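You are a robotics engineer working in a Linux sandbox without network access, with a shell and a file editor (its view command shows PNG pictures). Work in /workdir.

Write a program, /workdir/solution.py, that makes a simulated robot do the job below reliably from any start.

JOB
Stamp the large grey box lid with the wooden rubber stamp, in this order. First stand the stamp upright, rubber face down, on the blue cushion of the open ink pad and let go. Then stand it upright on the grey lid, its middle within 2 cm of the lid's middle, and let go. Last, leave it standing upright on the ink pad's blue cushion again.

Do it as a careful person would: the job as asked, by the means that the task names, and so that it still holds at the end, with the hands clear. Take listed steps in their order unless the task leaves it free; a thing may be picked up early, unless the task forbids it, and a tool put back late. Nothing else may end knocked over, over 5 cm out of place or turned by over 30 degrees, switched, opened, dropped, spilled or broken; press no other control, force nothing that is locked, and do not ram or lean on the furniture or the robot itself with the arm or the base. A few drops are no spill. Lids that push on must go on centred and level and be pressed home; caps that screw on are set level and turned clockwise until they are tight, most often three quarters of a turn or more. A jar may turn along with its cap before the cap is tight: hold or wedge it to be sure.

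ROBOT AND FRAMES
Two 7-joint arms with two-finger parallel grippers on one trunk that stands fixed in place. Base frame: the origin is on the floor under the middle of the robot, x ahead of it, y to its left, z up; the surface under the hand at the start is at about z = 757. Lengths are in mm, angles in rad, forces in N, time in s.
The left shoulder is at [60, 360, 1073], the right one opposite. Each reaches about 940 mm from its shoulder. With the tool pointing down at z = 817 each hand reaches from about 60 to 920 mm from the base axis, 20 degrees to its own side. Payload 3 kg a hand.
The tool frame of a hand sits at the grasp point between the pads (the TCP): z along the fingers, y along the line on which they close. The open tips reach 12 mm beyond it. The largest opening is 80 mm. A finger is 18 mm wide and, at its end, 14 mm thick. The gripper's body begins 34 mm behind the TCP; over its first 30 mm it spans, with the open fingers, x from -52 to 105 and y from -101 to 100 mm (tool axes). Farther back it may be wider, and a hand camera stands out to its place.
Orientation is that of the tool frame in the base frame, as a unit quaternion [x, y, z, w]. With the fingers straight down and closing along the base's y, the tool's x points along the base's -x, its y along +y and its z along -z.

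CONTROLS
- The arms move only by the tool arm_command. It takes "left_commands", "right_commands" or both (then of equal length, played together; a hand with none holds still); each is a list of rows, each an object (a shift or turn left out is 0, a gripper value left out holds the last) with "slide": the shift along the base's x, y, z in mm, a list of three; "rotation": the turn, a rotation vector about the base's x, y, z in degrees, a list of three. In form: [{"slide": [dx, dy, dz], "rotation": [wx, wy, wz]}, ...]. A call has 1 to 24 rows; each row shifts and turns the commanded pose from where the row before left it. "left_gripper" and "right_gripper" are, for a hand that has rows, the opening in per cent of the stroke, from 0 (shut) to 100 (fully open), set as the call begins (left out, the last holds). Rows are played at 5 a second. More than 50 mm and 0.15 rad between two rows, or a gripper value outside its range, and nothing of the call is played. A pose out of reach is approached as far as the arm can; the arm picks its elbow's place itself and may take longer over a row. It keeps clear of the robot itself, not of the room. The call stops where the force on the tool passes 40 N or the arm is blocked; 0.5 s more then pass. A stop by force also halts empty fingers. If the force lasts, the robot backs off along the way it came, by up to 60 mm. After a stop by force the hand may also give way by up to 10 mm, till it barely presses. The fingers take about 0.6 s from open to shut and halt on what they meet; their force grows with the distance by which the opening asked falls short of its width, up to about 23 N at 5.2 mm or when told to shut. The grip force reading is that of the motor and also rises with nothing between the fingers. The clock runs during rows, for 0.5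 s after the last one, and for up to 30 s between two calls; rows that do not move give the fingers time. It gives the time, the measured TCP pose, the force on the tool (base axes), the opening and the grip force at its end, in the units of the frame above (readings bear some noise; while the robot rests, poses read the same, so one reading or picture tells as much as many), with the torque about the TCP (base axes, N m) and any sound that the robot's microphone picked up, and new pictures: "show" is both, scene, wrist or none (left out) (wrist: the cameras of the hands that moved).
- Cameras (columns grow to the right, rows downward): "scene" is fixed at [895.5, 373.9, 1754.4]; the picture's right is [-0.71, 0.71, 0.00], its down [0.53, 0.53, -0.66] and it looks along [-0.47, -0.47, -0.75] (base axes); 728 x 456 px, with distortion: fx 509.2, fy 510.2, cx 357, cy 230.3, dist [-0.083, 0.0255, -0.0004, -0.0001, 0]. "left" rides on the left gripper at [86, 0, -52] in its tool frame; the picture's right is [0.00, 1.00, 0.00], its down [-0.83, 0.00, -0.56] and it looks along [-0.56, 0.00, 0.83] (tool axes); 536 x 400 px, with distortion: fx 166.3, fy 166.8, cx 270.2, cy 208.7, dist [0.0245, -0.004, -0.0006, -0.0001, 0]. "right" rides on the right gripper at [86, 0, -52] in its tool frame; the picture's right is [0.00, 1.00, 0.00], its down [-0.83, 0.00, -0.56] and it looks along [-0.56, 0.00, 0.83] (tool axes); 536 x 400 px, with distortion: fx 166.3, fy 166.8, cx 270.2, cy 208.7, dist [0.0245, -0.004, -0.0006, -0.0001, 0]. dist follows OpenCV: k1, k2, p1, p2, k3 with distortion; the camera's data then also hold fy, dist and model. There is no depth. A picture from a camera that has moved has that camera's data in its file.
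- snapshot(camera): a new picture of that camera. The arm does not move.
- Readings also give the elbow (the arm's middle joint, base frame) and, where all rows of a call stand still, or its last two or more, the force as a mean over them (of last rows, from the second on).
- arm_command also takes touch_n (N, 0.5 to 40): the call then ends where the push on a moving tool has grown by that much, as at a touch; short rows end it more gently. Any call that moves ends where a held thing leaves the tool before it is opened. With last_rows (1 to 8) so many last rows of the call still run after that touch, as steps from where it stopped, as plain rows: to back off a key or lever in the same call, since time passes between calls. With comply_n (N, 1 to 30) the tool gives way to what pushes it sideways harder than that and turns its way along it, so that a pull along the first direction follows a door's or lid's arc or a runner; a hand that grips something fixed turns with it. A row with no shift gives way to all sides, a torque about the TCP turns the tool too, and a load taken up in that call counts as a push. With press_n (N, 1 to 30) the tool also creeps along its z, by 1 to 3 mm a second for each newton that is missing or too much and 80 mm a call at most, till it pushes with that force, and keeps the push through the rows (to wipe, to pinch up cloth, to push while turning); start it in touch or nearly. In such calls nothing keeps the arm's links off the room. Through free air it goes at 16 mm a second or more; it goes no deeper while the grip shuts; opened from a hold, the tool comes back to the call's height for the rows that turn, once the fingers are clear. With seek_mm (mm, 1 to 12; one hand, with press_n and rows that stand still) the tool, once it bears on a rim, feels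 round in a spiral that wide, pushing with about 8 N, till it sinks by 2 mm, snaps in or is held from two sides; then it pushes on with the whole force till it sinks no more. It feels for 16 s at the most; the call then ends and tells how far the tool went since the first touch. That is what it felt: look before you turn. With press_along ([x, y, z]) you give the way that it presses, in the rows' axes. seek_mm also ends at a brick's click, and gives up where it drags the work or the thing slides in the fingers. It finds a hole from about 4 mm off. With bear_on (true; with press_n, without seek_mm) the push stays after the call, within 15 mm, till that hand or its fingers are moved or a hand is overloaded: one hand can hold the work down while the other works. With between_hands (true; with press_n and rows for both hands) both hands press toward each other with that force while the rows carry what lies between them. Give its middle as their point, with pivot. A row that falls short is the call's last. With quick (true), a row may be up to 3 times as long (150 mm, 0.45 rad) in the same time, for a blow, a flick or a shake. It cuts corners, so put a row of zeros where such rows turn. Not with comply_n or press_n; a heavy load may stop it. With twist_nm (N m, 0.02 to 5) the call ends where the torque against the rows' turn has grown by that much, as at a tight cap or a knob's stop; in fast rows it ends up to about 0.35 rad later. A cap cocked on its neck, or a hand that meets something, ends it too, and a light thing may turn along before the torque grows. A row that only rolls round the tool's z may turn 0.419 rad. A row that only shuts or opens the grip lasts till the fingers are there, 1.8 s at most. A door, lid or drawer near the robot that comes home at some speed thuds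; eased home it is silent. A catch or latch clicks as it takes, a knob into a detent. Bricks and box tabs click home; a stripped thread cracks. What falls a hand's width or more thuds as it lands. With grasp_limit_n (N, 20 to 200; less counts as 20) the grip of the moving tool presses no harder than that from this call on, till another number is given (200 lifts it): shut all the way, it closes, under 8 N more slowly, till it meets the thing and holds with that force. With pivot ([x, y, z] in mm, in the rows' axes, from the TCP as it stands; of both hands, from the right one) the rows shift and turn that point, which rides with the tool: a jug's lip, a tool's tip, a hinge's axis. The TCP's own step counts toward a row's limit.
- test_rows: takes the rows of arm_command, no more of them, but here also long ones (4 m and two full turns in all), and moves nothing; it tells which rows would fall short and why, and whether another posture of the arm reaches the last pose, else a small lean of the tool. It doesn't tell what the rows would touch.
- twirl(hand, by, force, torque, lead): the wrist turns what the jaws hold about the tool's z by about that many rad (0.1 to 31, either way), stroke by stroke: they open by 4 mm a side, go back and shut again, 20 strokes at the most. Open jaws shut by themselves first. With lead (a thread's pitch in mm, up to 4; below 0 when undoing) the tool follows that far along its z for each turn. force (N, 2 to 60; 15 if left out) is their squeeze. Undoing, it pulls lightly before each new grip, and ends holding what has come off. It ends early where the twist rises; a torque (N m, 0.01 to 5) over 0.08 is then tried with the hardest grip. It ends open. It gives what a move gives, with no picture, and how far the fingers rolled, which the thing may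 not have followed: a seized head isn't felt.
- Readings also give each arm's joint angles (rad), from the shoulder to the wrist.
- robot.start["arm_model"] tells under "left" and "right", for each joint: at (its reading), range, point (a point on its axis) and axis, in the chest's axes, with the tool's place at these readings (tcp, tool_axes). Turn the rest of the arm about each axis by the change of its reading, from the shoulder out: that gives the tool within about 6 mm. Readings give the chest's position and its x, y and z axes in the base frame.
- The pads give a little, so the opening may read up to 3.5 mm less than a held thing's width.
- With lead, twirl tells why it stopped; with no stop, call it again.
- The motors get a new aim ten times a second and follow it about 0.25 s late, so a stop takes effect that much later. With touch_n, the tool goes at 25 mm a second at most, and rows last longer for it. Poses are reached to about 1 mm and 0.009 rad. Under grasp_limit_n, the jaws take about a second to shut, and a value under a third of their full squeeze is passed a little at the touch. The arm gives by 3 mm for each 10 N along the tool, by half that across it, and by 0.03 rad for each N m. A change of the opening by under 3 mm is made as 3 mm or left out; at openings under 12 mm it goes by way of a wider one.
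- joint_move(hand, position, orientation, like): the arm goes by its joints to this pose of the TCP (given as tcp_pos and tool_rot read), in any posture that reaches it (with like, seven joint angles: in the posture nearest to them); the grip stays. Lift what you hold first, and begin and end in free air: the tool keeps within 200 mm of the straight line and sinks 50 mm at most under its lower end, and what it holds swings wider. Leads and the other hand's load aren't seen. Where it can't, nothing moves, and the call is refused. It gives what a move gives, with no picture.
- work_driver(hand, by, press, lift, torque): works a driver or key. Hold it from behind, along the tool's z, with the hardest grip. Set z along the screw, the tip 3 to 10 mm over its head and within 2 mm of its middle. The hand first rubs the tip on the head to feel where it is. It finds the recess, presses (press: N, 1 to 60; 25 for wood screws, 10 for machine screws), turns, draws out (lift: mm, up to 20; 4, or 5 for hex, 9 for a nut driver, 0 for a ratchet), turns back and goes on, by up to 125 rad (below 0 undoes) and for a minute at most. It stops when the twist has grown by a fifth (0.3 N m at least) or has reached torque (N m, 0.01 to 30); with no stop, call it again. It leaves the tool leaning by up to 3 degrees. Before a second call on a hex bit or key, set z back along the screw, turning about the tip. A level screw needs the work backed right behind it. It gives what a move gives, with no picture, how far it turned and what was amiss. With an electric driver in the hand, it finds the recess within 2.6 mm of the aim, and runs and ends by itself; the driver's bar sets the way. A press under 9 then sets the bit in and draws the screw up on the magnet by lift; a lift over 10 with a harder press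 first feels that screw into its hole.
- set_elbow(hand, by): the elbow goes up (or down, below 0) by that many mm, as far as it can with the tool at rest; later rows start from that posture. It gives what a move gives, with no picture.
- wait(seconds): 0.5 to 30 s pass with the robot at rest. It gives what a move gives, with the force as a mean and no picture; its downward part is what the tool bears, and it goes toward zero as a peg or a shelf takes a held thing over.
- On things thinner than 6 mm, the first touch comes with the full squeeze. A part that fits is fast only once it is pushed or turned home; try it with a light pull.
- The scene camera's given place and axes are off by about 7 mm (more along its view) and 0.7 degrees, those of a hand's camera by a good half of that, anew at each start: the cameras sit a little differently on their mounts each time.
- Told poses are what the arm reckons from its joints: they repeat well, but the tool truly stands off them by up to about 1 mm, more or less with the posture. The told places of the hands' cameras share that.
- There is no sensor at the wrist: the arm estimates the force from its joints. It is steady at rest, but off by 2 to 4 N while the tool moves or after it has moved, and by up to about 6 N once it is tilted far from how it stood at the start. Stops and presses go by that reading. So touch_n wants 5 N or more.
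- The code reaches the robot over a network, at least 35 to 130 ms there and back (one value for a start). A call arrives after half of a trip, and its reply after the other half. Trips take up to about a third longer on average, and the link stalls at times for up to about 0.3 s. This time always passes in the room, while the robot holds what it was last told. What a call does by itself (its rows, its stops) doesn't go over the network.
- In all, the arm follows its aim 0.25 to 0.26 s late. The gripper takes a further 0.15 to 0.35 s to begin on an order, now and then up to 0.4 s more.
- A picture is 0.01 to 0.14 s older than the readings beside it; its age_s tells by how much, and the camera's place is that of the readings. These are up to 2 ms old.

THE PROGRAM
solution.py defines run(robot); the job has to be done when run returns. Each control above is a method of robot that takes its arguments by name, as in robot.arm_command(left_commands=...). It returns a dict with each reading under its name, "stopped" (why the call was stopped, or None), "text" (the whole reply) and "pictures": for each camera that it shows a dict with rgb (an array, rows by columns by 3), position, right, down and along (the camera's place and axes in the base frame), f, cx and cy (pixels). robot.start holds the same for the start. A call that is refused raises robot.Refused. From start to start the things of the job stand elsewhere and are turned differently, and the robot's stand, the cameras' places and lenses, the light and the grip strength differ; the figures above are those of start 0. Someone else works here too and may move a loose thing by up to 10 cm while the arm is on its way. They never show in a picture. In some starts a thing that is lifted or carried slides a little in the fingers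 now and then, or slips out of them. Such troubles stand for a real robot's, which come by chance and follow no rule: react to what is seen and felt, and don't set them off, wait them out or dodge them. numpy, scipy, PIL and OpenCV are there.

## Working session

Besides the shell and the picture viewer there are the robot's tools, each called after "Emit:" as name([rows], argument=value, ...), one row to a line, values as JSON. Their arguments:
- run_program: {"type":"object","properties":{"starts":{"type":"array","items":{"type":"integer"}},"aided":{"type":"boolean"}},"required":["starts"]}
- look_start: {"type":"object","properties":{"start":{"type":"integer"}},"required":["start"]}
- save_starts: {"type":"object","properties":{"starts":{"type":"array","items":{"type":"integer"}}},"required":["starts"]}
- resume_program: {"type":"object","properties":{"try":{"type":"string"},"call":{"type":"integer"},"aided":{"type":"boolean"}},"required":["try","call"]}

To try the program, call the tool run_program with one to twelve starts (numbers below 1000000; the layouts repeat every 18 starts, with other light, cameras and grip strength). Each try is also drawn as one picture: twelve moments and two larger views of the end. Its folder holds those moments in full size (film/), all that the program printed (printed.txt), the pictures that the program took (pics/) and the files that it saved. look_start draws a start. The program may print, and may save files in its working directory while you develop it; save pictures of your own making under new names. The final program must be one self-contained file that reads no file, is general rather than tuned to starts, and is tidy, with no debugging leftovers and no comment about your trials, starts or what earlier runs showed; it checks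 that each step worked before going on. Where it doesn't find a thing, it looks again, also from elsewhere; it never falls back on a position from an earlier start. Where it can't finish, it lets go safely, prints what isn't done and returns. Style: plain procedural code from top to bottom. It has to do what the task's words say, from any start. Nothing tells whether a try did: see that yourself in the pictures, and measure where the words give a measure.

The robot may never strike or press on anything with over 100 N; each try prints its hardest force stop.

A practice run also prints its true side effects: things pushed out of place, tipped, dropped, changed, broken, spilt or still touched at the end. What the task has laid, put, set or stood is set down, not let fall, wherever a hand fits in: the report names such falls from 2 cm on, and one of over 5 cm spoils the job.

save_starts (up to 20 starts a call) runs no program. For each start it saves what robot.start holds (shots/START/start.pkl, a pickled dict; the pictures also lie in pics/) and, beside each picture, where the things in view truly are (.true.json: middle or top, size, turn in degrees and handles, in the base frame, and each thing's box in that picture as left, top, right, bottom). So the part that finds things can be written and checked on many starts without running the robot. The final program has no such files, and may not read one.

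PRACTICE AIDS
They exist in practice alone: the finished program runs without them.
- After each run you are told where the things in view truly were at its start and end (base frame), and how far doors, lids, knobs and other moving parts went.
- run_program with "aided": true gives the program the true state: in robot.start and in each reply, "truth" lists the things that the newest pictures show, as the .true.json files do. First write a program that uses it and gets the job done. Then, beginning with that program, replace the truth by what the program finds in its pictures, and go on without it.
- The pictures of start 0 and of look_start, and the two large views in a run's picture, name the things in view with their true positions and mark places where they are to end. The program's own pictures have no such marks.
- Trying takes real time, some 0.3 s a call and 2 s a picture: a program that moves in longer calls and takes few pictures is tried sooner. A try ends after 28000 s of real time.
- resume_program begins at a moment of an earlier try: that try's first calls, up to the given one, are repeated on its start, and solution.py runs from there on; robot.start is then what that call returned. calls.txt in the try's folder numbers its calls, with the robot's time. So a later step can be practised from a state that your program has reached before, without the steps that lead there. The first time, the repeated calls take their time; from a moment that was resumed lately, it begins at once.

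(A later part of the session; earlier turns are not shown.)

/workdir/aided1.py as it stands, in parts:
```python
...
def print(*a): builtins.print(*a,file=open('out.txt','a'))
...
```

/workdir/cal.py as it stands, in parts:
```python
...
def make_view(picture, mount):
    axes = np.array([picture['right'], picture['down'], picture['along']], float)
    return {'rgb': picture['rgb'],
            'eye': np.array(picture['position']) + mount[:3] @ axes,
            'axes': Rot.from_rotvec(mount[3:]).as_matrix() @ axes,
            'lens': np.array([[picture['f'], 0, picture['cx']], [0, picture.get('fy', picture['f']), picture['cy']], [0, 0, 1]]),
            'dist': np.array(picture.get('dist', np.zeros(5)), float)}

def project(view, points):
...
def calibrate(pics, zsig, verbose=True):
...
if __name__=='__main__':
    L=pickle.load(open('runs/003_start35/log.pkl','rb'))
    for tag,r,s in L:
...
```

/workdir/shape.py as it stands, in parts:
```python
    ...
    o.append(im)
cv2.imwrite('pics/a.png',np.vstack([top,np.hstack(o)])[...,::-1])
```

```bash
cd /workdir
cat > stats.py <<'E'
from cal import *
import glob
D={}
import os
for d in sorted(glob.glob('runs/00[456]_*')):
    L=pickle.load(open(d+'/log.pkl','rb'))
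    pics=[(c,p) for tag,c,p,*_ in L if tag=='cal']
    M,z=calibrate(pics,10,False);M2,_=calibrate(pics,0.01,False)
    pickle.dump(M2,open(d+'/mount.pkl','wb'))
    print(d,round(z,1),' '.join(str(np.r_[M2[c][:3],np.degrees(M2[c][3:])].round(1)) for c in ('left','right')),np.abs(M['right']-M2['right'])[:3].max().round(1))
    for tag,c,p,T,r,_ in L:
        v=make_view(p,M2[c]);h,w=p['rgb'].shape[:2]
        def samp(P):
            uv=project(v,P).round().astype(int)
            ok=(uv[:,0]>0)&(uv[:,0]<w)&(uv[:,1]>0)&(uv[:,1]<h)
            return p['rgb'][uv[ok,1],uv[ok,0]]
        rnd=np.random.uniform(-1,1,(30,3))
        if tag!='hover' and tag!='cal' or c=='scene' and tag=='cal': D.setdefault('wood',[]).append(samp(T['stamp']['handles'][0]+rnd*6))
        if tag=='cal':
            if c!='left': D.setdefault('pad',[]).append(samp(T['pad']['top']+rnd*[18,18,0]))
            if c!='right': D.setdefault('lid',[]).append(samp(T['lid']['centre']+rnd*[100,100,0]))
        if tag in('cal','app90'): D.setdefault('bg',[]).append(samp([650,-100,760]+np.random.uniform(-1,1,(300,3))*[350,500,0]))
im=np.full((900,900,3),255,'u1')
for k,col in (('bg',(0,0,0)),('wood',(0,128,255)),('pad',(255,0,0)),('lid',(0,180,0))):
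    a=np.log(np.vstack(D[k])+4.)
    x=a[:,0]-a[:,1];y=a[:,1]-a[:,2]
    print(k,np.percentile(x,[1,10,50,90,99]).round(2),np.percentile(y,[1,10,50,90,99]).round(2),np.percentile(np.exp(a).max(1),[1,10,50,90,99]).round())
    im[np.clip(450-y*400,0,899).astype(int),np.clip(450+x*400,0,899).astype(int)]=col
for k in np.arange(-1,1.01,.2):
    q=int(450+k*400);cv2.line(im,(q,0),(q,899),(200,200,200));cv2.line(im,(0,q),(899,q),(200,200,200));cv2.putText(im,'%.1f'%k,(q,890),0,.4,(0,0,255));cv2.putText(im,'%.1f'%-k,(0,q),0,.4,(0,0,255))
cv2.imwrite('pics/a.png',im)
E
python3 stats.py
```

```text
runs/004_start0 761.1 [-1.6  1.5  2.4  0.2 -0.4  0. ] [ 1.1 -2.6  3.2  0.1 -0.   0.2] 1.1
runs/004_start1 759.8 [ 2.8  3.7 -2.7 -0.1  0.  -0.5] [-0.2  0.3 -5.   0.3  0.1  0.2] 0.2
runs/004_start10 760.0 [-0.8  1.4 -2.4  0.6  0.4 -0.6] [ 2.1  0.1  4.1  0.2 -0.2 -0.3] 0.0
runs/004_start11 760.5 [ 5.1  1.9  7.7 -0.   0.  -0.3] [-0.3 -1.6 -9.8  0.1 -0.1 -0.2] 0.4
runs/004_start2 759.6 [-2.2  6.2  3.4 -0.2  0.1 -0.2] [ 0.   4.1  2.3  0.4 -0.2 -0.3] 0.5
runs/004_start3 758.9 [ 1.9  1.6 -8.4 -0.4  0.1  0. ] [ 0.1 -0.4 -0.9 -0.1 -0.  -0.4] 1.4
runs/004_start4 759.9 [ 4.3 -4.1  8.4 -0.1 -0.3 -0.5] [ 4.1  2.  -0.4 -0.1  0.1  0.1] 0.1
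runs/004_start5 760.9 [-1.8  2.7  4.6  0.4  0.1  0.3] [-1.5 -2.  -5.4  0.1  0.  -0.3] 0.9
runs/004_start6 760.1 [-4.8 -0.8  2.8 -0.   0.2  0.3] [-0.7  2.  -5.7 -0.2 -0.5  0.1] 0.1
runs/004_start7 759.4 [ 5.5 -2.8 -4.   0.2 -0.3  0.2] [ 0.4 -3.3 -5.3  0.  -0.2 -0.3] 0.6
runs/004_start8 760.2 [ 4.2 -2.8  8.9  0.3  0.1  0.4] [ 2.6 -0.3 11.  -0.2 -0.1 -0.2] 0.1
runs/004_start9 760.9 [0.7 0.2 1.6 0.1 0.1 0. ] [-0.6 -0.1 -4.8  0.5 -0.2  0.3] 1.0
runs/005_start12 760.9 [ 0.3  3.7  0.5  0.  -0.  -0.4] [-2.7  2.3  6.4 -0.1 -0.3 -0.1] 0.9
runs/005_start13 759.9 [ -0.6   1.2 -12.2  -0.2  -0.1   0. ] [ 0.2  0.  -7.9  0.1  0.1 -0.2] 0.1
runs/005_start14 759.5 [-0.1 -1.9  2.7  0.2 -0.  -0.5] [ 3.4 -4.2 -4.5  0.3 -0.1  0.1] 0.6
runs/005_start15 761.3 [ 2.6  1.3  6.  -0.1  0.1  0.3] [ 1.5 -0.6 -1.5  0.3 -0.2 -0.2] 1.3
runs/005_start16 760.9 [ 0.   1.6  4.4 -0.1  0.3  0.4] [ 2.8 -2.1 12.   0.3 -0.   0.3] 0.9
runs/005_start17 760.1 [ 2.6  1.7 -0.3  0.1 -0.1  0.3] [-3.8  1.5 -5.3  0.6 -0.1  0.1] 0.1
runs/005_start18 760.2 [ 3.4 -1.   0.6 -0.1  0.2  0. ] [-0.4  0.6  2.2  0.  -0.5  0.1] 0.1
runs/005_start19 760.5 [ 3.9  0.5  5.9 -0.2  0.2 -0.2] [4.4 0.5 4.9 0.4 0.2 0. ] 0.4
runs/005_start20 759.1 [ 3.8 -0.7  1.6  0.2  0.2  0.1] [ 4.9 -0.4 -0.5  0.1 -0.4  0.1] 1.0
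runs/005_start21 760.7 [-0.1 -0.4 -6.4 -0.4  0.3 -0.5] [-0.4  2.2 -0.7  0.2 -0.5 -0.4] 0.9
runs/005_start22 759.5 [-1.3 -0.1  3.2  0.1  0.3 -0.2] [ 2.4  0.3 -0.4  0.3 -0.1  0.1] 0.5
runs/005_start23 759.8 [ 3.9  4.7  1.   0.4 -0.3 -0.2] [-6.7  3.2 -4.6  0.   0.4 -0.1] 0.2
runs/006_start13 759.9 [ -0.7   1.1 -12.3  -0.2  -0.1   0. ] [ 0.3 -0.2 -7.9  0.1  0.1 -0.2] 0.1
runs/006_start14 759.3 [ 0.6 -1.4  3.2  0.1  0.1 -0.5] [ 3.5 -4.6 -4.8  0.3 -0.   0.1] 0.9
runs/006_start16 760.7 [-0.1  1.9  4.6 -0.1  0.4  0.4] [ 2.9 -1.9 12.1  0.3  0.   0.2] 0.7
runs/006_start19 759.7 [ 4.1  0.6  5.9 -0.2  0.3 -0.1] [4.1 0.4 5.1 0.4 0.2 0.1] 0.3
runs/006_start20 759.2 [ 3.8 -0.6  1.7  0.2  0.2  0.1] [ 4.9 -0.6 -0.5  0.2 -0.4  0.1] 0.8
runs/006_start22 759.2 [-1.5 -0.   3.5  0.1  0.3 -0.2] [ 2.2  0.5  0.1  0.3 -0.1  0.2] 0.9
runs/006_start4 759.9 [ 4.7 -4.3  8.5 -0.1 -0.2 -0.5] [ 4.1  1.9 -0.4 -0.1  0.1  0.1] 0.2
bg [-0.49 -0.33 -0.05  0.19  0.34] [-0.48 -0.35 -0.03  0.11  0.22] [ 35.  61. 136. 194. 235.]
wood [0.11 0.18 0.25 0.31 0.35] [0.21 0.31 0.42 0.5  0.56] [ 47.  61.  97. 164. 214.]
pad [-0.61 -0.51 -0.38 -0.21 -0.01] [-0.64 -0.6  -0.51 -0.39 -0.02] [ 81. 105. 142. 182. 212.]
lid [-0.07 -0.04  0.    0.04  0.07] [-0.07 -0.06 -0.01  0.04  0.09] [107. 125. 152. 180. 207.]
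```

View /workdir/pics/a.png

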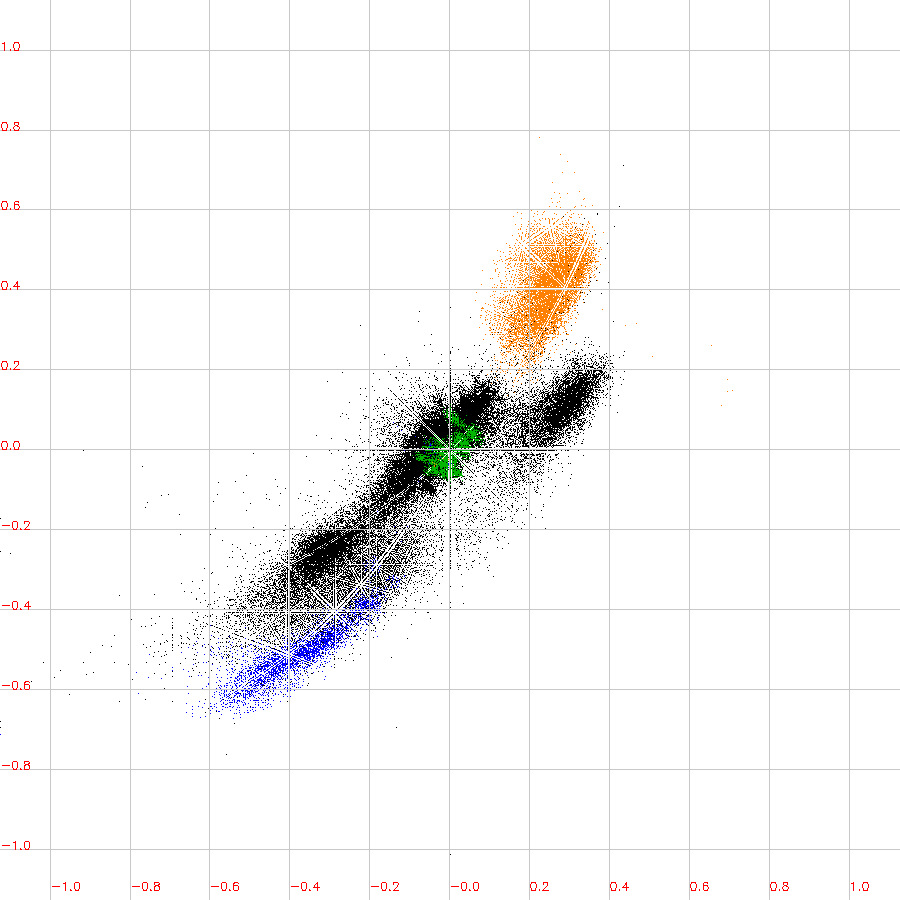

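```bash
cd /workdir; mkdir -p src; cat > src/a_head.py <<'E'
"""Ink the rubber stamp, stamp the middle of the grey lid, and stand the stamp back on the pad.

Lengths are in mm and angles in degrees. The pose of a thing or of a tool is a
pair (position, Rotation) in the base frame. The stamp's origin is the middle of
its knob, the pad's the middle of its cushion, the lid's the middle of its face.
"""
from itertools import combinations, product

import cv2
import numpy as np
from scipy.optimize import least_squares
from scipy.spatial.transform import Rotation

# The robot.
HANDS = ("left", "right")
OTHER = {"left": "right", "right": "left"}
SIDE = {"left": 1, "right": -1}
SHOULDER = {"left": np.array([60.0, 360, 1073]), "right": np.array([60.0, -360, 1073])}
UPPER_ARM, FOREARM, WRIST_OFFSET, WRIST_BACK = 326.6, 392.8, 88.0, 207.0
FINGERS_DOWN = Rotation.from_quat([0, 1, 0, 0])
UP = np.array([0.0, 0, 1])

# The table and the things.
CLOTH_Z = 760.0
TABLE_X, TABLE_Y = (280, 1080), (-640, 640)
CUSHION_HALF, CUSHION_HEIGHT = np.array([50.0, 31]), 14.0
LID_HALF, LID_CORNER, LID_HEIGHT = np.array([200.0, 150]), 42.0, 19.0
KNOB_HEIGHT, KNOB_RADIUS = 61.0, 16.0


E
cat > src/b_shapes.py <<'E'
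# ---------------------------------------------------------------- shapes

def box(xs, ys, zs):
    return np.array(list(product(xs, ys, zs)), float)


def rounded_slab(half, corner, heights):
    """Outline points of a rectangle with round corners, at each of the heights."""
    arc = np.radians([0, 22.5, 45, 67.5, 90])
    quarter = np.c_[np.cos(arc), np.sin(arc)] * corner + half - corner
    return np.array([[sx * x, sy * y, z] for x, y in quarter
                     for sx, sy, z in product((-1, 1), (-1, 1), heights)])


def lathe(profile):
    """Points of a turned body, from (height, radius) pairs."""
    around = np.radians(np.arange(0, 360, 22.5))
    return np.array([[r * np.cos(a), r * np.sin(a), z] for z, r in profile for a in around])


FOOT = -KNOB_HEIGHT * UP
RUBBER = box((-29, 29), (-14.5, 14.5), (0, 3.5)) + FOOT
BLOCK = rounded_slab(np.array([31, 16]), 3, (3.5, 17.5)) + FOOT
LABEL = box((-25, 25), (-16,), (4.5, 15.5)) + FOOT
NECK = lathe([(18, 8.5), (36, 7.1)]) + FOOT
KNOB = lathe([(36, 7.1), (52, 13.3), (60, 15.5), (66, 15.2), (70, 13.6), (74, 9.5), (77.5, 1)]) + FOOT
CUSHION = box((-CUSHION_HALF[0], CUSHION_HALF[0]), (-CUSHION_HALF[1], CUSHION_HALF[1]), (0,))
LID = np.vstack([rounded_slab(LID_HALF, LID_CORNER, (-LID_HEIGHT, -2)),
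                 rounded_slab(LID_HALF - 6, LID_CORNER - 6, (4,))])
HAND_BODY = box((-22, 22), (-101, 101), (-34, -100))
HAND_BOX = box((-52, -22), (-25, 25), (-44, -100))
HAND_CAMERA = np.vstack([box((x,), (-22, 22), (z,)) for x, z in ((74, -60), (97, -43), (110, -62), (87, -80))])
HAND_WRIST = box((-52, 52), (-52, 52), (-100, -290))


def fingers(opening):
    """The corner points of the two fingers in the tool frame."""
    inner = opening / 2
    one = np.vstack([box((-9, 9), (inner, inner + 14), (12,)),
                     box((-11, 11), (inner, inner + 30), (-34,))])
    return [one, one * [1, -1, 1]]


def placed(pose, points):
    return pose[0] + pose[1].apply(points)


def local(pose, points):
    return pose[1].inv().apply(points - pose[0])


def turn(degrees):
    return Rotation.from_rotvec(np.multiply.outer(degrees, UP), degrees=True)


def bearing(vector):
    return np.degrees(np.arctan2(vector[..., 1], vector[..., 0]))


def wrap(angle):
    return (angle + 180) % 360 - 180


def yaw_of(pose):
    return bearing(pose[1].apply([1, 0, 0]))


def tilt_of(pose):
    return np.degrees(np.arccos(np.clip(pose[1].apply(UP)[2], -1, 1)))


def outside(points, half, corner=0.0):
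    """How far points lie outside a rectangle with round corners; below 0 inside."""
    over = np.abs(points[..., :2]) - half + corner
    return np.linalg.norm(np.maximum(over, 0), axis=-1) + np.minimum(over.max(-1), 0) - corner


def ground(job, points, margin=0.0):
    """The height of what lies under the points (cloth, pad or lid), widened by a margin."""
    points = np.atleast_2d(points)
    on_pad, on_lid = local(job["pad"], points), local(job["lid"], points)
    case = outside(on_pad, np.array([55, 36])) < margin
    cushion = outside(on_pad, CUSHION_HALF) < -margin
    cover = outside(on_pad - [0, 72, 0], np.array([55, 36])) < margin
    off_lid = outside(on_lid, LID_HALF, LID_CORNER)
    return job["cloth"] + np.select(
        [off_lid < -30 - margin, off_lid < margin, cushion, case, cover],
        [LID_HEIGHT, LID_HEIGHT + 4.5, CUSHION_HEIGHT, CUSHION_HEIGHT + 2, 6])


E
cat > src/c_camera.py <<'E'
# ---------------------------------------------------------------- cameras

def camera_of(picture, mount):
    """A picture's camera, corrected by the mount's shift and turn (in its own axes)."""
    axes = np.array([picture["right"], picture["down"], picture["along"]], float)
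    return {"eye": np.array(picture["position"]) + mount[:3] @ axes,
            "axes": Rotation.from_rotvec(mount[3:], degrees=True).as_matrix() @ axes,
            "lens": np.array([[picture["f"], 0, picture["cx"]],
                              [0, picture.get("fy", picture["f"]), picture["cy"]], [0, 0, 1]]),
            "dist": np.array(picture.get("dist", np.zeros(5)), float),
            "size": np.array(picture["rgb"].shape[1::-1])}


def depth_in(view, points):
    return (points - view["eye"]) @ view["axes"][2]


def project(view, points):
    """Pixels of points. Beyond the picture's corners the distortion is held constant."""
    seen = (points - view["eye"]) @ view["axes"].T
    flat = seen[..., :2] / np.maximum(seen[..., 2:], 2.0)
    focal, centre = np.diag(view["lens"])[:2], view["lens"][:2, 2]
    r2 = np.minimum((flat ** 2).sum(-1, keepdims=True), 0.3 * ((view["size"] / focal) ** 2).sum())
    k1, k2, p1, p2, k3 = view["dist"]
    skew = np.array([p2, p1])
    gain = 1 + r2 * (k1 + r2 * (k2 + r2 * k3)) + 2 * (np.clip(flat, -2, 2) @ skew)[..., None]
    return (flat * gain + r2 * skew) * focal + centre


def to_plane(view, pixels, height):
    flat = cv2.undistortPoints(pixels.reshape(-1, 1, 2), view["lens"], view["dist"])[:, 0]
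    rays = np.c_[flat, np.ones(len(flat))] @ view["axes"]
    return view["eye"] + rays * (height - view["eye"][2]) / rays[:, 2:]


def fill_hull(canvas, pixels, value):
    hull = cv2.convexHull(np.round(np.clip(pixels, -2e4, 2e4) * 16).astype(np.int32))
    cv2.fillConvexPoly(canvas, hull, value, shift=4)


def tool_of(readings, hand):
    return np.array(readings[hand + "_tcp_pos"], float), Rotation.from_quat(readings[hand + "_tool_rot"])


def clear_of_robot(view, camera, readings):
    """1 for each pixel that the robot's own hands and arms don't cover."""
    clear = np.ones(view["size"][::-1], np.uint8)
    joint = box((-65, 65), (-65, 65), (-65, 65))
    for hand in HANDS:
        tool = tool_of(readings, hand)
        parts = [placed(tool, part) for part in fingers(readings[hand + "_grip_width"]) + [HAND_BODY]]
        if hand != camera:
            elbow = joint + readings[hand + "_elbow"]
            parts += [placed(tool, part) for part in (HAND_BOX, HAND_CAMERA, HAND_WRIST)]
            parts += [np.vstack([elbow, joint + end]) for end in (SHOULDER[hand], placed(tool, -WRIST_BACK * UP))]
        for part in parts:
            depth = depth_in(view, part)
            if depth.min() > 0 or (hand == camera and depth.max() > 0):
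                fill_hull(clear, project(view, part), 0)
    return cv2.erode(clear, np.ones((3, 3), np.uint8)).astype(np.float32)


def ramp(value, zero, one):
    return np.clip((value - zero) / (one - zero), 0, 1)


def colour_maps(rgb):
    """How much each pixel looks like the stamp's wood, the pad's cushion and the lid's grey."""
    smooth = cv2.GaussianBlur(rgb.astype(np.float32), (0, 0), 0.7) + 4
    red, green, blue = np.moveaxis(np.log(smooth), -1, 0)
    redder, yellower = red - green, green - blue
    light = smooth[..., 2] / np.percentile(smooth[::4, ::4, 2], 90)
    wood = np.minimum.reduce([ramp(yellower, 0.14, 0.24), ramp(redder, 0.03, 0.11),
                              ramp(yellower - 0.7 * redder, 0.0, 0.07)])
    cushion = np.minimum.reduce([ramp(-yellower, 0.24, 0.38), ramp(light, 0.35, 0.6),
                                 ramp(0.7 * redder - yellower, 0.11, 0.19)])
    neutral = ramp(np.hypot(redder, yellower), 0.17, 0.09)
    return {"stamp": wood, "pad": cushion, "lid": neutral * ramp(light, 0.15, 0.3),
            "cover": neutral * ramp(light, 0.8, 0.5)}


def view_of(job, shot):
    """Everything that is needed to measure in a shot: its camera, colours and clear pixels."""
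    view = camera_of(shot["picture"], job["mounts"][shot["camera"]])
    view.update(colour_maps(shot["picture"]["rgb"]))
    view["clear"] = clear_of_robot(view, shot["camera"], shot["readings"])
    return view


def table_grid(step, height):
    x, y = np.meshgrid(np.arange(*TABLE_X, step, dtype=float), np.arange(*TABLE_Y, step, dtype=float))
    return np.stack([x, y, np.full_like(x, height)], -1)


def from_above(view, image, grid):
    """An image laid out on a table grid, and how many clear pixels span each cell."""
    pixels = project(view, grid).astype(np.float32)
    along_y, along_x = np.gradient(pixels, axis=(0, 1))
    detail = np.sqrt(np.abs(along_x[..., 0] * along_y[..., 1] - along_x[..., 1] * along_y[..., 0]))
    clear = cv2.remap(view["clear"], pixels, None, cv2.INTER_NEAREST) * (depth_in(view, grid) > 20)
    return cv2.remap(image.astype(np.float32), pixels, None, cv2.INTER_LINEAR), detail * clear


def match_cloth(job, shots, levels):
    """Pixels that show the same spot of the cloth's pattern, for each pair of shots."""
    step = 2
    grid = table_grid(step, job["cloth"])
    views = [view_of(job, shot) for shot in shots]
    tops, usable = [], []
    for shot, view in zip(shots, views):
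        top, detail = from_above(view, cv2.cvtColor(shot["picture"]["rgb"], cv2.COLOR_RGB2GRAY), grid)
        top = np.log(top + 20)
        top = cv2.GaussianBlur(top, (0, 0), 1) - cv2.GaussianBlur(top, (0, 0), 8)
        top /= np.sqrt(cv2.GaussianBlur(top * top, (0, 0), 10)) + 0.05
        tops.append(np.clip(128 + 50 * top, 0, 255).astype(np.uint8))
        usable.append(cv2.erode((detail > 0.5).astype(np.uint8), np.ones((25, 25), np.uint8)))
    matches = []
    for i, j in combinations(range(len(shots)), 2):
        first = cv2.goodFeaturesToTrack(tops[i], 80, 0.15, 10, mask=usable[i] & usable[j], blockSize=15)
        if first is None:
            continue
        second, found, error = cv2.calcOpticalFlowPyrLK(tops[i], tops[j], first, None,
                                                        winSize=(25, 25), maxLevel=levels)
        good = (found[:, 0] > 0) & (error[:, 0] < 14)
        if good.sum() >= 3:
            spots = [grid[0, 0] + step * np.c_[cells[good, 0], np.zeros(good.sum())] for cells in (first, second)]
            matches.append((i, j, project(views[i], spots[0]), project(views[j], spots[1])))
    return matches


def calibrate(job, shots):
    """Find how the cameras sit on their mounts, so that all shots agree about the cloth.

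    Returns whether they then do.
    """
    cameras = list(job["mounts"])
    spread = np.r_[np.concatenate([np.array([4, 4, 7, 0.4, 0.4, 0.4]) * (1.8 if camera == "scene" else 1)
                                   for camera in cameras]), 0.3]

    def adopt(scaled):
        values = scaled * spread
        job["mounts"] = dict(zip(cameras, values[:-1].reshape(-1, 6)))
        job["cloth"] = CLOTH_Z + values[-1]

    def gaps(scaled):
        adopt(scaled)
        views = [camera_of(shot["picture"], job["mounts"][shot["camera"]]) for shot in shots]
        return np.concatenate([(to_plane(views[i], a, job["cloth"]) - to_plane(views[j], b, job["cloth"]))[:, :2]
                               for i, j, a, b in matches]).ravel()

    def misfit(scaled, tolerance):
        gap = gaps(scaled) / tolerance
        return np.r_[0.5 * np.sign(gap) * np.sqrt(np.log1p(gap ** 2)), scaled]

    best = np.zeros(len(spread))
    for levels, tolerance in ((2, 3.0), (1, 1.0)):
        adopt(best)
        matches = match_cloth(job, shots, levels)
        if not matches:
            return False
        best = least_squares(misfit, best, args=(tolerance,), max_nfev=20).x
    left_over = np.abs(gaps(best))
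    return len(left_over) > 300 and np.median(left_over) < 1.0


E
cat > src/d_find.py <<'E'
# ---------------------------------------------------------------- finding the things

def parts_of(name, eye):
    """A thing's convex parts from far to near, each with whether it has the thing's colour."""
    if name != "stamp":
        return [(CUSHION if name == "pad" else LID, True)]
    block = [(BLOCK, True)] + ([(LABEL, False)] if eye[1] < LABEL[0, 1] else [])
    parts = [[(RUBBER, False)], block, [(NECK, True), (KNOB, True)]]
    return sum(parts if eye[2] > RUBBER[:, 2].max() else parts[::-1], [])


def patch_of(name, pose, view):
    """The piece of a view around a thing, shrunk to a handy size; None if it is out of view."""
    points = placed(pose, np.vstack([part for part, _ in parts_of(name, UP)]))
    if depth_in(view, points).max() < 20:
        return None
    pixels = np.clip(project(view, points), 0, view["size"])
    low, high = pixels.min(0), pixels.max(0)
    if (high - low).min() < 4:
        return None
    span = (high - low).max()
    low = np.maximum(low - 0.3 * span - 4, 0).astype(int)
    high = np.minimum(high + 0.3 * span + 4, view["size"]).astype(int)
    size = np.ceil((high - low) * min(1, 100 / span)).astype(int)
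    window = np.s_[low[1]:high[1], low[0]:high[0]]
    clear = view["clear"][window]
    if name != "stamp":
        clear = clear * (1 - cv2.dilate(view["stamp"][window], np.ones((5, 5), np.uint8)))
    return {"view": view, "low": low, "size": size, "zoom": size / (high - low), "span": min(span, 100),
            "seen": cv2.resize(view[name][window], size, interpolation=cv2.INTER_AREA),
            "clear": cv2.resize(clear, size, interpolation=cv2.INTER_AREA)}


def draw(name, pose, patch):
    """How a thing at this pose would look in a patch."""
    fine = 4
    view = patch["view"]
    canvas = np.zeros(patch["size"][::-1] * fine, np.uint8)
    for part, coloured in parts_of(name, local(pose, view["eye"])):
        pixels = (project(view, placed(pose, part)) - patch["low"] + 0.5) * patch["zoom"] * fine - 0.5
        fill_hull(canvas, pixels, 255 if coloured else 0)
    return cv2.resize(canvas, patch["size"], interpolation=cv2.INTER_AREA).astype(np.float32) / 255


def patches_of(name, pose, views):
    return [patch for patch in (patch_of(name, pose, view) for view in views) if patch]


def agreement(name, pose, views):
    """From 0 to 1: how far the colour is seen inside the thing's outline and not just outside."""
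    sums = np.zeros((2, 2))
    for patch in patches_of(name, pose, views):
        inside = draw(name, pose, patch)
        around = cv2.dilate(inside, np.ones((3, 3), np.uint8), iterations=2 + int(patch["span"] / 20)) - inside
        for row, zone in zip(sums, (inside, around)):
            row += (zone * patch["clear"] * patch["seen"]).sum(), (zone * patch["clear"]).sum()
    inside, around = sums[:, 0] / (sums[:, 1] + 10)
    return inside - around


def nudged(pose, change):
    return pose[0] + change[:3], Rotation.from_rotvec(change[3:], degrees=True) * pose[1]


def fit(name, start, views, slack, blurs=(0.08, 0.03, 0.01)):
    """Move a thing's outline from a starting pose onto its colour in the views.

    slack tells how far it is expected to be off: shifts, then turns, along the base's axes.
    """
    slack = np.array(slack, float)
    free = np.flatnonzero(slack)
    probes = np.diag([3, 3, 3, 1, 1, 1] if name == "lid" else [0.7, 0.7, 0.7, 1.2, 1.2, 2])[free]
    change = np.zeros(6)

    def misfit(trial):
        pose = nudged(start, trial)
        images = [cv2.GaussianBlur((draw(name, pose, patch) - patch["seen"]) * patch["clear"],
                                   (0, 0), max(0.8, blur * patch["span"])).ravel() for patch in patches]
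        return np.concatenate(images + [trial[free] / slack[free]])

    for blur in blurs:
        patches = patches_of(name, nudged(start, change), views)
        now = misfit(change)
        for _ in range(8):
            slopes = np.array([(misfit(change + probe) - misfit(change - probe)) / 2 for probe in probes])
            step = np.linalg.solve(slopes @ slopes.T, -slopes @ now)
            step *= min(1, 15 / (np.abs(step).max() + 1e-9))
            after = misfit(change + step @ probes)
            if after @ after >= now @ now:
                break
            change, now = change + step @ probes, after
            if np.abs(step).max() < 0.3:
                break
    return nudged(start, change)


def merged_from_above(name, views, grid):
    """A colour map of the table from all views: 0.5 where seen, -0.5 where not, 0 where hidden."""
    total, weight = 0.0, 0.02
    for view in views:
        top, detail = from_above(view, view[name], grid)
        share = np.minimum(detail, 4) ** 2
        total, weight = total + (top - 0.5) * share, weight + share
    return (total / weight).astype(np.float32)


def with_cover_behind(pad, views):
    """The pad's pose, turned so that its open cover lies toward its own +y."""
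    shares = []
    for way in (1, -1):
        points = placed(pad, box(range(-40, 41, 8), way * np.arange(56, 97, 8), (-10,)))
        seen = weight = 1e-6
        for view in views:
            pixels = project(view, points).astype(np.float32)[None]
            depth = depth_in(view, points)
            clear = cv2.remap(view["clear"], pixels, None, cv2.INTER_NEAREST) * (depth > 20) * 1e4 / (depth ** 2 + 1e4)
            seen += (cv2.remap(view["cover"], pixels, None, cv2.INTER_LINEAR) * clear).sum()
            weight += clear.sum()
        shares.append((seen + 0.2) / (weight + 0.5))
    return pad if shares[0] >= shares[1] else (pad[0], turn(180) * pad[1])


def find_flat(job, name, views):
    """Search the whole table for the pad's cushion or the lid; None if it isn't seen."""
    step, half, height = (2, CUSHION_HALF, CUSHION_HEIGHT) if name == "pad" else (5, LID_HALF, LID_HEIGHT)
    grid = table_grid(step, job["cloth"] + height)
    top = merged_from_above(name, views, grid)
    reach = int(np.linalg.norm(half) / step) + 7
    cells = box(range(-reach, reach + 1), range(-reach, reach + 1), (0,))[:, [1, 0, 2]] * step
    best_score, best = -np.inf, None
    for yaw in range(0, 180, 6):
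        off = outside(turn(-yaw).apply(cells), half, LID_CORNER * (name == "lid")).reshape(2 * reach + 1, -1)
        inside, around = off < 0, (off >= 0) & (off < 6 * step)
        score = cv2.filter2D(top, -1, inside / inside.sum() - around / around.sum(), borderType=cv2.BORDER_CONSTANT)
        if score.max() > best_score:
            best_score, best = score.max(), (grid.reshape(-1, 3)[score.argmax()], turn(yaw))
    pose = fit(name, best, views, (20, 20, 0, 0, 0, 10), blurs=(0.03, 0.01))
    if best_score < 0.3 or agreement(name, pose, views) < 0.45:
        return None
    return with_cover_behind(pose, views) if name == "pad" else pose


def resting(job, middle, rotation):
    """The stamp, turned thus, as it rests on whatever lies under its middle."""
    lowest = rotation.apply(np.vstack([RUBBER, BLOCK, KNOB]))[:, 2].min()
    knob = middle - rotation.apply(FOOT / 2)
    return np.r_[knob[:2], ground(job, middle)[0] - lowest], rotation


def refit_stamp(job, guess, views):
    """Measure the stamp near a guess. One that seems to stand is expected to stand squarely."""
    if tilt_of(guess) > 8:
        return fit("stamp", guess, views, (15, 15, 4, 8, 8, 20))
    return fit("stamp", resting(job, guess[0], turn(yaw_of(guess))), views, (20, 20, 0.8, 0.8, 0.8, 30))


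def find_stamp(job, views):
    """Search the whole table for the stamp, standing or lying; None if it isn't seen."""
    grid = table_grid(3, job["cloth"] + 28)
    wood = sum(np.minimum(detail, 3) * top for top, detail in (from_above(v, v["stamp"], grid) for v in views))
    wood = cv2.GaussianBlur(wood, (0, 0), 7) - cv2.GaussianBlur(wood, (0, 0), 21)
    ways_to_rest = [Rotation.identity()] + [Rotation.from_euler(axis, angle, degrees=True) for axis, angle in
                                            (("x", 90), ("x", -90), ("y", 108), ("y", -108))]
    for _ in range(3):
        spot = grid.reshape(-1, 3)[wood.argmax()]
        wood[np.linalg.norm(grid - spot, axis=-1) < 70] = 0
        guesses = [fit("stamp", resting(job, spot, turn(yaw) * way), views, (30, 30, 0, 0, 0, 30), blurs=(0.12,))
                   for way in ways_to_rest for yaw in range(0, 360, 60)]
        guesses.sort(key=lambda pose: -agreement("stamp", pose, views))
        poses = [refit_stamp(job, guess, views) for guess in guesses[:5]]
        best = max(poses, key=lambda pose: agreement("stamp", pose, views))
        askew = fit("stamp", best, views, (15, 15, 10, 20, 20, 20))
        if agreement("stamp", askew, views) > agreement("stamp", best, views) + 0.04:
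            best = askew
        if agreement("stamp", best, views) > 0.55:
            return best
    return None


E
cat src/a_head.py src/b_shapes.py src/c_camera.py src/d_find.py > vis.py
cat > ev1.py <<'E'
from vis import *
import pickle,glob,time,sys,os
from multiprocessing import Pool
cv2.setNumThreads(1)
def load(d):
    L=pickle.load(open(d+'/log.pkl','rb'))
    return [dict(tag=t,camera=c,picture=p,T=T,readings=r) for t,c,p,T,r,_ in L]
def err(p,t,key):
    if p is None: return 'NONE'
    c=np.array(t[key][0] if key=='handles' else t[key]);e=p[0]-c
    return '%5.1f %5.1f %5.1f y%6.1f'%(*e,wrap(yaw_of(p)-t['yaw']) if key!='centre' else (yaw_of(p)-t['yaw']+90)%180-90)
def one(d):
    S=load(d);job={'mounts':{c:np.zeros(6) for c in('left','right','scene')},'cloth':760.}
    cal=[s for s in S if s['tag']=='cal'];t0=time.time()
    ok=calibrate(job,cal);t1=time.time()
    V=[view_of(job,s) for s in cal];T=cal[0]['T']
    job['pad']=find_flat(job,'pad',V);job['lid']=find_flat(job,'lid',V);t2=time.time()
    if job['pad'] is None or job['lid'] is None: return d+' FAIL '+str(job)
    job['stamp']=find_stamp(job,V);t3=time.time()
    pickle.dump(job,open(d+'/job.pkl','wb'))
    return ' '.join([d[5:],str(ok)[0],'%.1f'%job['cloth']]+['| '+err(job[n],T[n],k)+' %.2f'%(agreement(n,job[n],V) if job[n] else 0) for n,k in(('pad','top'),('lid','centre'),('stamp','handles'))]+['t %.0f %.0f %.0f'%(t1-t0,t2-t1,t3-t2)])
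if __name__=='__main__':
    for r in Pool(2).imap(one,sorted(glob.glob('runs/00[456]_*'))): print(r)
E
OMP_NUM_THREADS=1 python3 ev1.py
```

```text
004_start0 T 760.3 |   1.1  -0.3   0.3 y   0.7 0.69 |  -0.2  -1.1   7.3 y  -0.0 0.71 |   0.5  -0.6   0.0 y  -0.4 0.82 t 1 1 5
004_start1 T 759.9 |  -0.1   0.4  -0.1 y  -0.2 0.92 | -16.7  -7.6   6.9 y   6.3 0.47 |   0.5   0.1  -0.8 y  -3.4 0.68 t 1 1 6
004_start10 T 760.0 |   0.1  -0.1  -0.0 y   0.2 0.90 |  -4.8   1.7   7.0 y   0.2 0.68 |  -0.6  -0.9  -0.9 y  -0.2 0.85 t 1 1 5
004_start11 T 760.1 |   1.9   0.7   0.1 y  -0.9 0.79 |  -7.3   3.1   7.1 y   2.2 0.49 |   0.9   0.2   0.1 y  -0.7 0.80 t 1 1 5
004_start2 T 759.9 |   0.4   2.0  -0.1 y   0.1 0.89 |   0.8   0.3   6.9 y   1.0 0.71 |  -0.4   1.0  -0.8 y  -0.3 0.77 t 1 1 5
004_start3 T 759.8 |  -1.2  -0.9  -0.2 y   0.4 0.86 |  -0.3   1.9   6.8 y  -0.2 0.70 |  -0.1  -0.9  -1.1 y   1.8 0.73 t 1 1 4
004_start4 T 759.9 |  -2.4   2.6  -0.1 y   0.1 0.80 |   2.8   4.5   6.9 y  -1.2 0.69 |  -0.9   0.6  -2.0 y   0.1 0.66 t 1 1 6
004_start5 T 760.3 |  -0.2   0.7   0.3 y   0.5 0.82 |   2.3   3.3   7.3 y   0.1 0.69 |   0.2   0.1  -0.6 y   0.3 0.82 t 1 1 6
004_start6 T 759.9 |  -0.0  -1.0  -0.1 y  -0.1 0.83 |   2.2   1.1   6.9 y   1.6 0.71 |   0.1  -2.0  -0.8 y  -1.2 0.82 t 2 1 5
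004_start7 T 759.9 |   0.9   0.2  -0.1 y  -0.2 0.90 |   0.7   3.2   6.9 y   1.5 0.72 |   0.6  -0.4  -0.5 y   0.6 0.79 t 2 1 5
004_start8 T 760.0 |   1.3   1.6   0.0 y   0.4 0.86 |  -0.2   1.4   7.0 y  -1.4 0.68 |   0.6   0.1  -0.4 y   0.2 0.80 t 1 1 5
004_start9 T 760.4 |   0.5  -0.0   0.4 y  -0.0 0.84 |  -0.1  -1.2   7.4 y   0.1 0.67 |  -0.0  -0.2   0.0 y   2.1 0.83 t 1 1 5
005_start12 T 760.4 |   0.2   0.2   0.4 y  -0.1 0.83 | -20.4  -8.7   7.4 y  -1.8 0.53 |   0.3  -0.2   0.1 y  -0.8 0.85 t 1 1 5
005_start13 T 760.1 |  -0.4  -0.2   0.1 y   0.1 0.74 |  -0.6   5.6   7.1 y   2.2 0.57 |   0.1  -0.1  -1.2 y   0.4 0.73 t 1 1 5
runs/005_start14 FAIL {'mounts': {'left': array([-0.03301384, -1.92334702,  2.94411162,  0.18654469, -0.02762809,
       -0.50997965]), 'right': array([ 3.5327988 , -4.52024469, -4.46428322,  0.29743369, -0.06198275,
        0.10103036]), 'scene': array([ -3.73755257,  -1.81547835, -14.69331119,  -0.11329454,
         0.3112613 ,   0.02700627])}, 'cloth': np.float64(759.8042087907139), 'pad': (array([ 584.95907312, -364.4060332 ,  773.80420879]), Rotation.from_matrix(array([[ 0.28532175, -0.95843179,  0.        ],
                            [ 0.95843179,  0.28532175,  0.        ],
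                            [ 0.        ,  0.        ,  1.        ]]))), 'lid': None}
005_start15 T 760.5 |  -0.5  -0.2   0.5 y  -0.5 0.86 |   1.4   2.5   7.5 y   0.8 0.71 |   1.1  -0.3  -0.3 y   0.8 0.79 t 1 1 5
005_start16 T 760.4 |   1.2   0.9   0.4 y  -0.3 0.94 |  -0.5   3.4   7.4 y   0.3 0.76 |   0.9  -0.4  -0.6 y   1.4 0.79 t 1 1 5
005_start17 T 760.1 |  -1.2   0.6   0.1 y   0.9 0.71 |   2.0   2.4   7.1 y  -0.5 0.81 |  -0.5  -0.2  -0.6 y   2.0 0.79 t 1 1 6
005_start18 T 760.0 |   0.5   0.1   0.0 y   1.2 0.69 |  -0.3   2.2   7.0 y   0.1 0.71 |   0.4  -0.9  -0.2 y  -1.1 0.80 t 1 1 5
005_start19 T 760.2 |  -0.8  -0.6   0.2 y  -0.7 0.92 | -11.8  -6.6   7.2 y   6.0 0.50 |   1.5  -1.4  -0.6 y   1.8 0.72 t 1 1 6
005_start20 T 759.7 |   0.8   1.5  -0.3 y   0.1 0.85 |   0.3   1.2   6.7 y   0.9 0.65 |   0.5   0.3  -0.9 y  -0.1 0.83 t 1 1 5
005_start21 T 760.5 |  -0.4  -0.6   0.5 y   0.3 0.84 |   1.4   3.0   7.5 y  -0.2 0.76 |   0.6  -1.6   0.2 y  -1.5 0.76 t 1 1 4
005_start22 T 759.8 |   0.6   2.1  -0.2 y  -0.2 0.70 |   2.2   3.4   6.8 y  -0.3 0.77 |  -0.3   0.2  -0.7 y   1.1 0.81 t 1 1 5
005_start23 T 760.1 |  -1.1   0.2   0.1 y   0.4 0.83 |   0.8   3.1   7.1 y   0.0 0.72 |  -0.5  -0.4  -0.8 y  -0.1 0.85 t 1 1 5
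006_start13 T 760.2 |  -0.2  -0.2   0.2 y   0.2 0.75 |  -0.7   5.5   7.2 y   2.3 0.57 |   0.0   0.0  -1.2 y   0.2 0.73 t 1 1 5
runs/006_start14 FAIL {'mounts': {'left': array([ 0.79802113, -1.276897  ,  3.4848243 ,  0.1128278 ,  0.14041206,
       -0.53740026]), 'right': array([ 3.77522477e+00, -5.04461686e+00, -4.74645350e+00,  3.88117184e-01,
        4.33983429e-03,  8.62645149e-02]), 'scene': array([-3.80336755e+00, -1.22176295e+00, -1.49791187e+01, -1.48641660e-01,
        3.08791017e-01,  3.37858921e-03])}, 'cloth': np.float64(759.824905197955), 'pad': (array([ 584.81557684, -364.64931556,  773.8249052 ]), Rotation.from_matrix(array([[ 0.2881274 , -0.95759209,  0.        ],
                            [ 0.95759209,  0.2881274 ,  0.        ],
                            [ 0.        ,  0.        ,  1.        ]]))), 'lid': None}
006_start16 T 760.3 |   1.2   1.3   0.3 y  -0.5 0.94 |  -0.1   3.6   7.3 y   0.3 0.76 |   1.1  -0.4  -0.6 y   1.4 0.79 t 1 1 6
006_start19 T 759.8 |  -0.7  -0.7  -0.2 y  -0.6 0.92 | -11.5  -6.8   6.8 y   6.0 0.50 |   1.6  -1.5  -0.9 y   1.8 0.72 t 1 1 6
006_start20 T 759.7 |   0.8   1.4  -0.3 y   0.1 0.85 |   0.3   1.0   6.7 y   0.9 0.65 |   0.5   0.2  -0.9 y   0.0 0.83 t 1 1 5
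006_start22 T 759.6 |   1.3   2.1  -0.4 y   0.1 0.70 |   2.3   3.1   6.6 y  -0.2 0.77 |  -0.2   0.3  -0.7 y   1.0 0.81 t 1 1 5
006_start4 T 759.9 |  -2.5   2.7  -0.1 y   0.0 0.81 |   2.8   4.2   6.9 y  -1.2 0.69 |  -1.0   0.3  -1.7 y   0.3 0.66 t 1 1 5
```

```bash
cd /workdir && ls && wc -l src/*.py aided1.py ev1.py
```

```text
aided1.py
cal.py
ev1.py
exp_head.py
mont.py
pics
runs
shape.py
shots
solution.py
src
start0
stats.py
tab.py
tab2.py
vis.py
   30 src/a_head.py
   90 src/b_shapes.py
  165 src/c_camera.py
  179 src/d_find.py
  113 aided1.py
   23 ev1.py
  600 total
```

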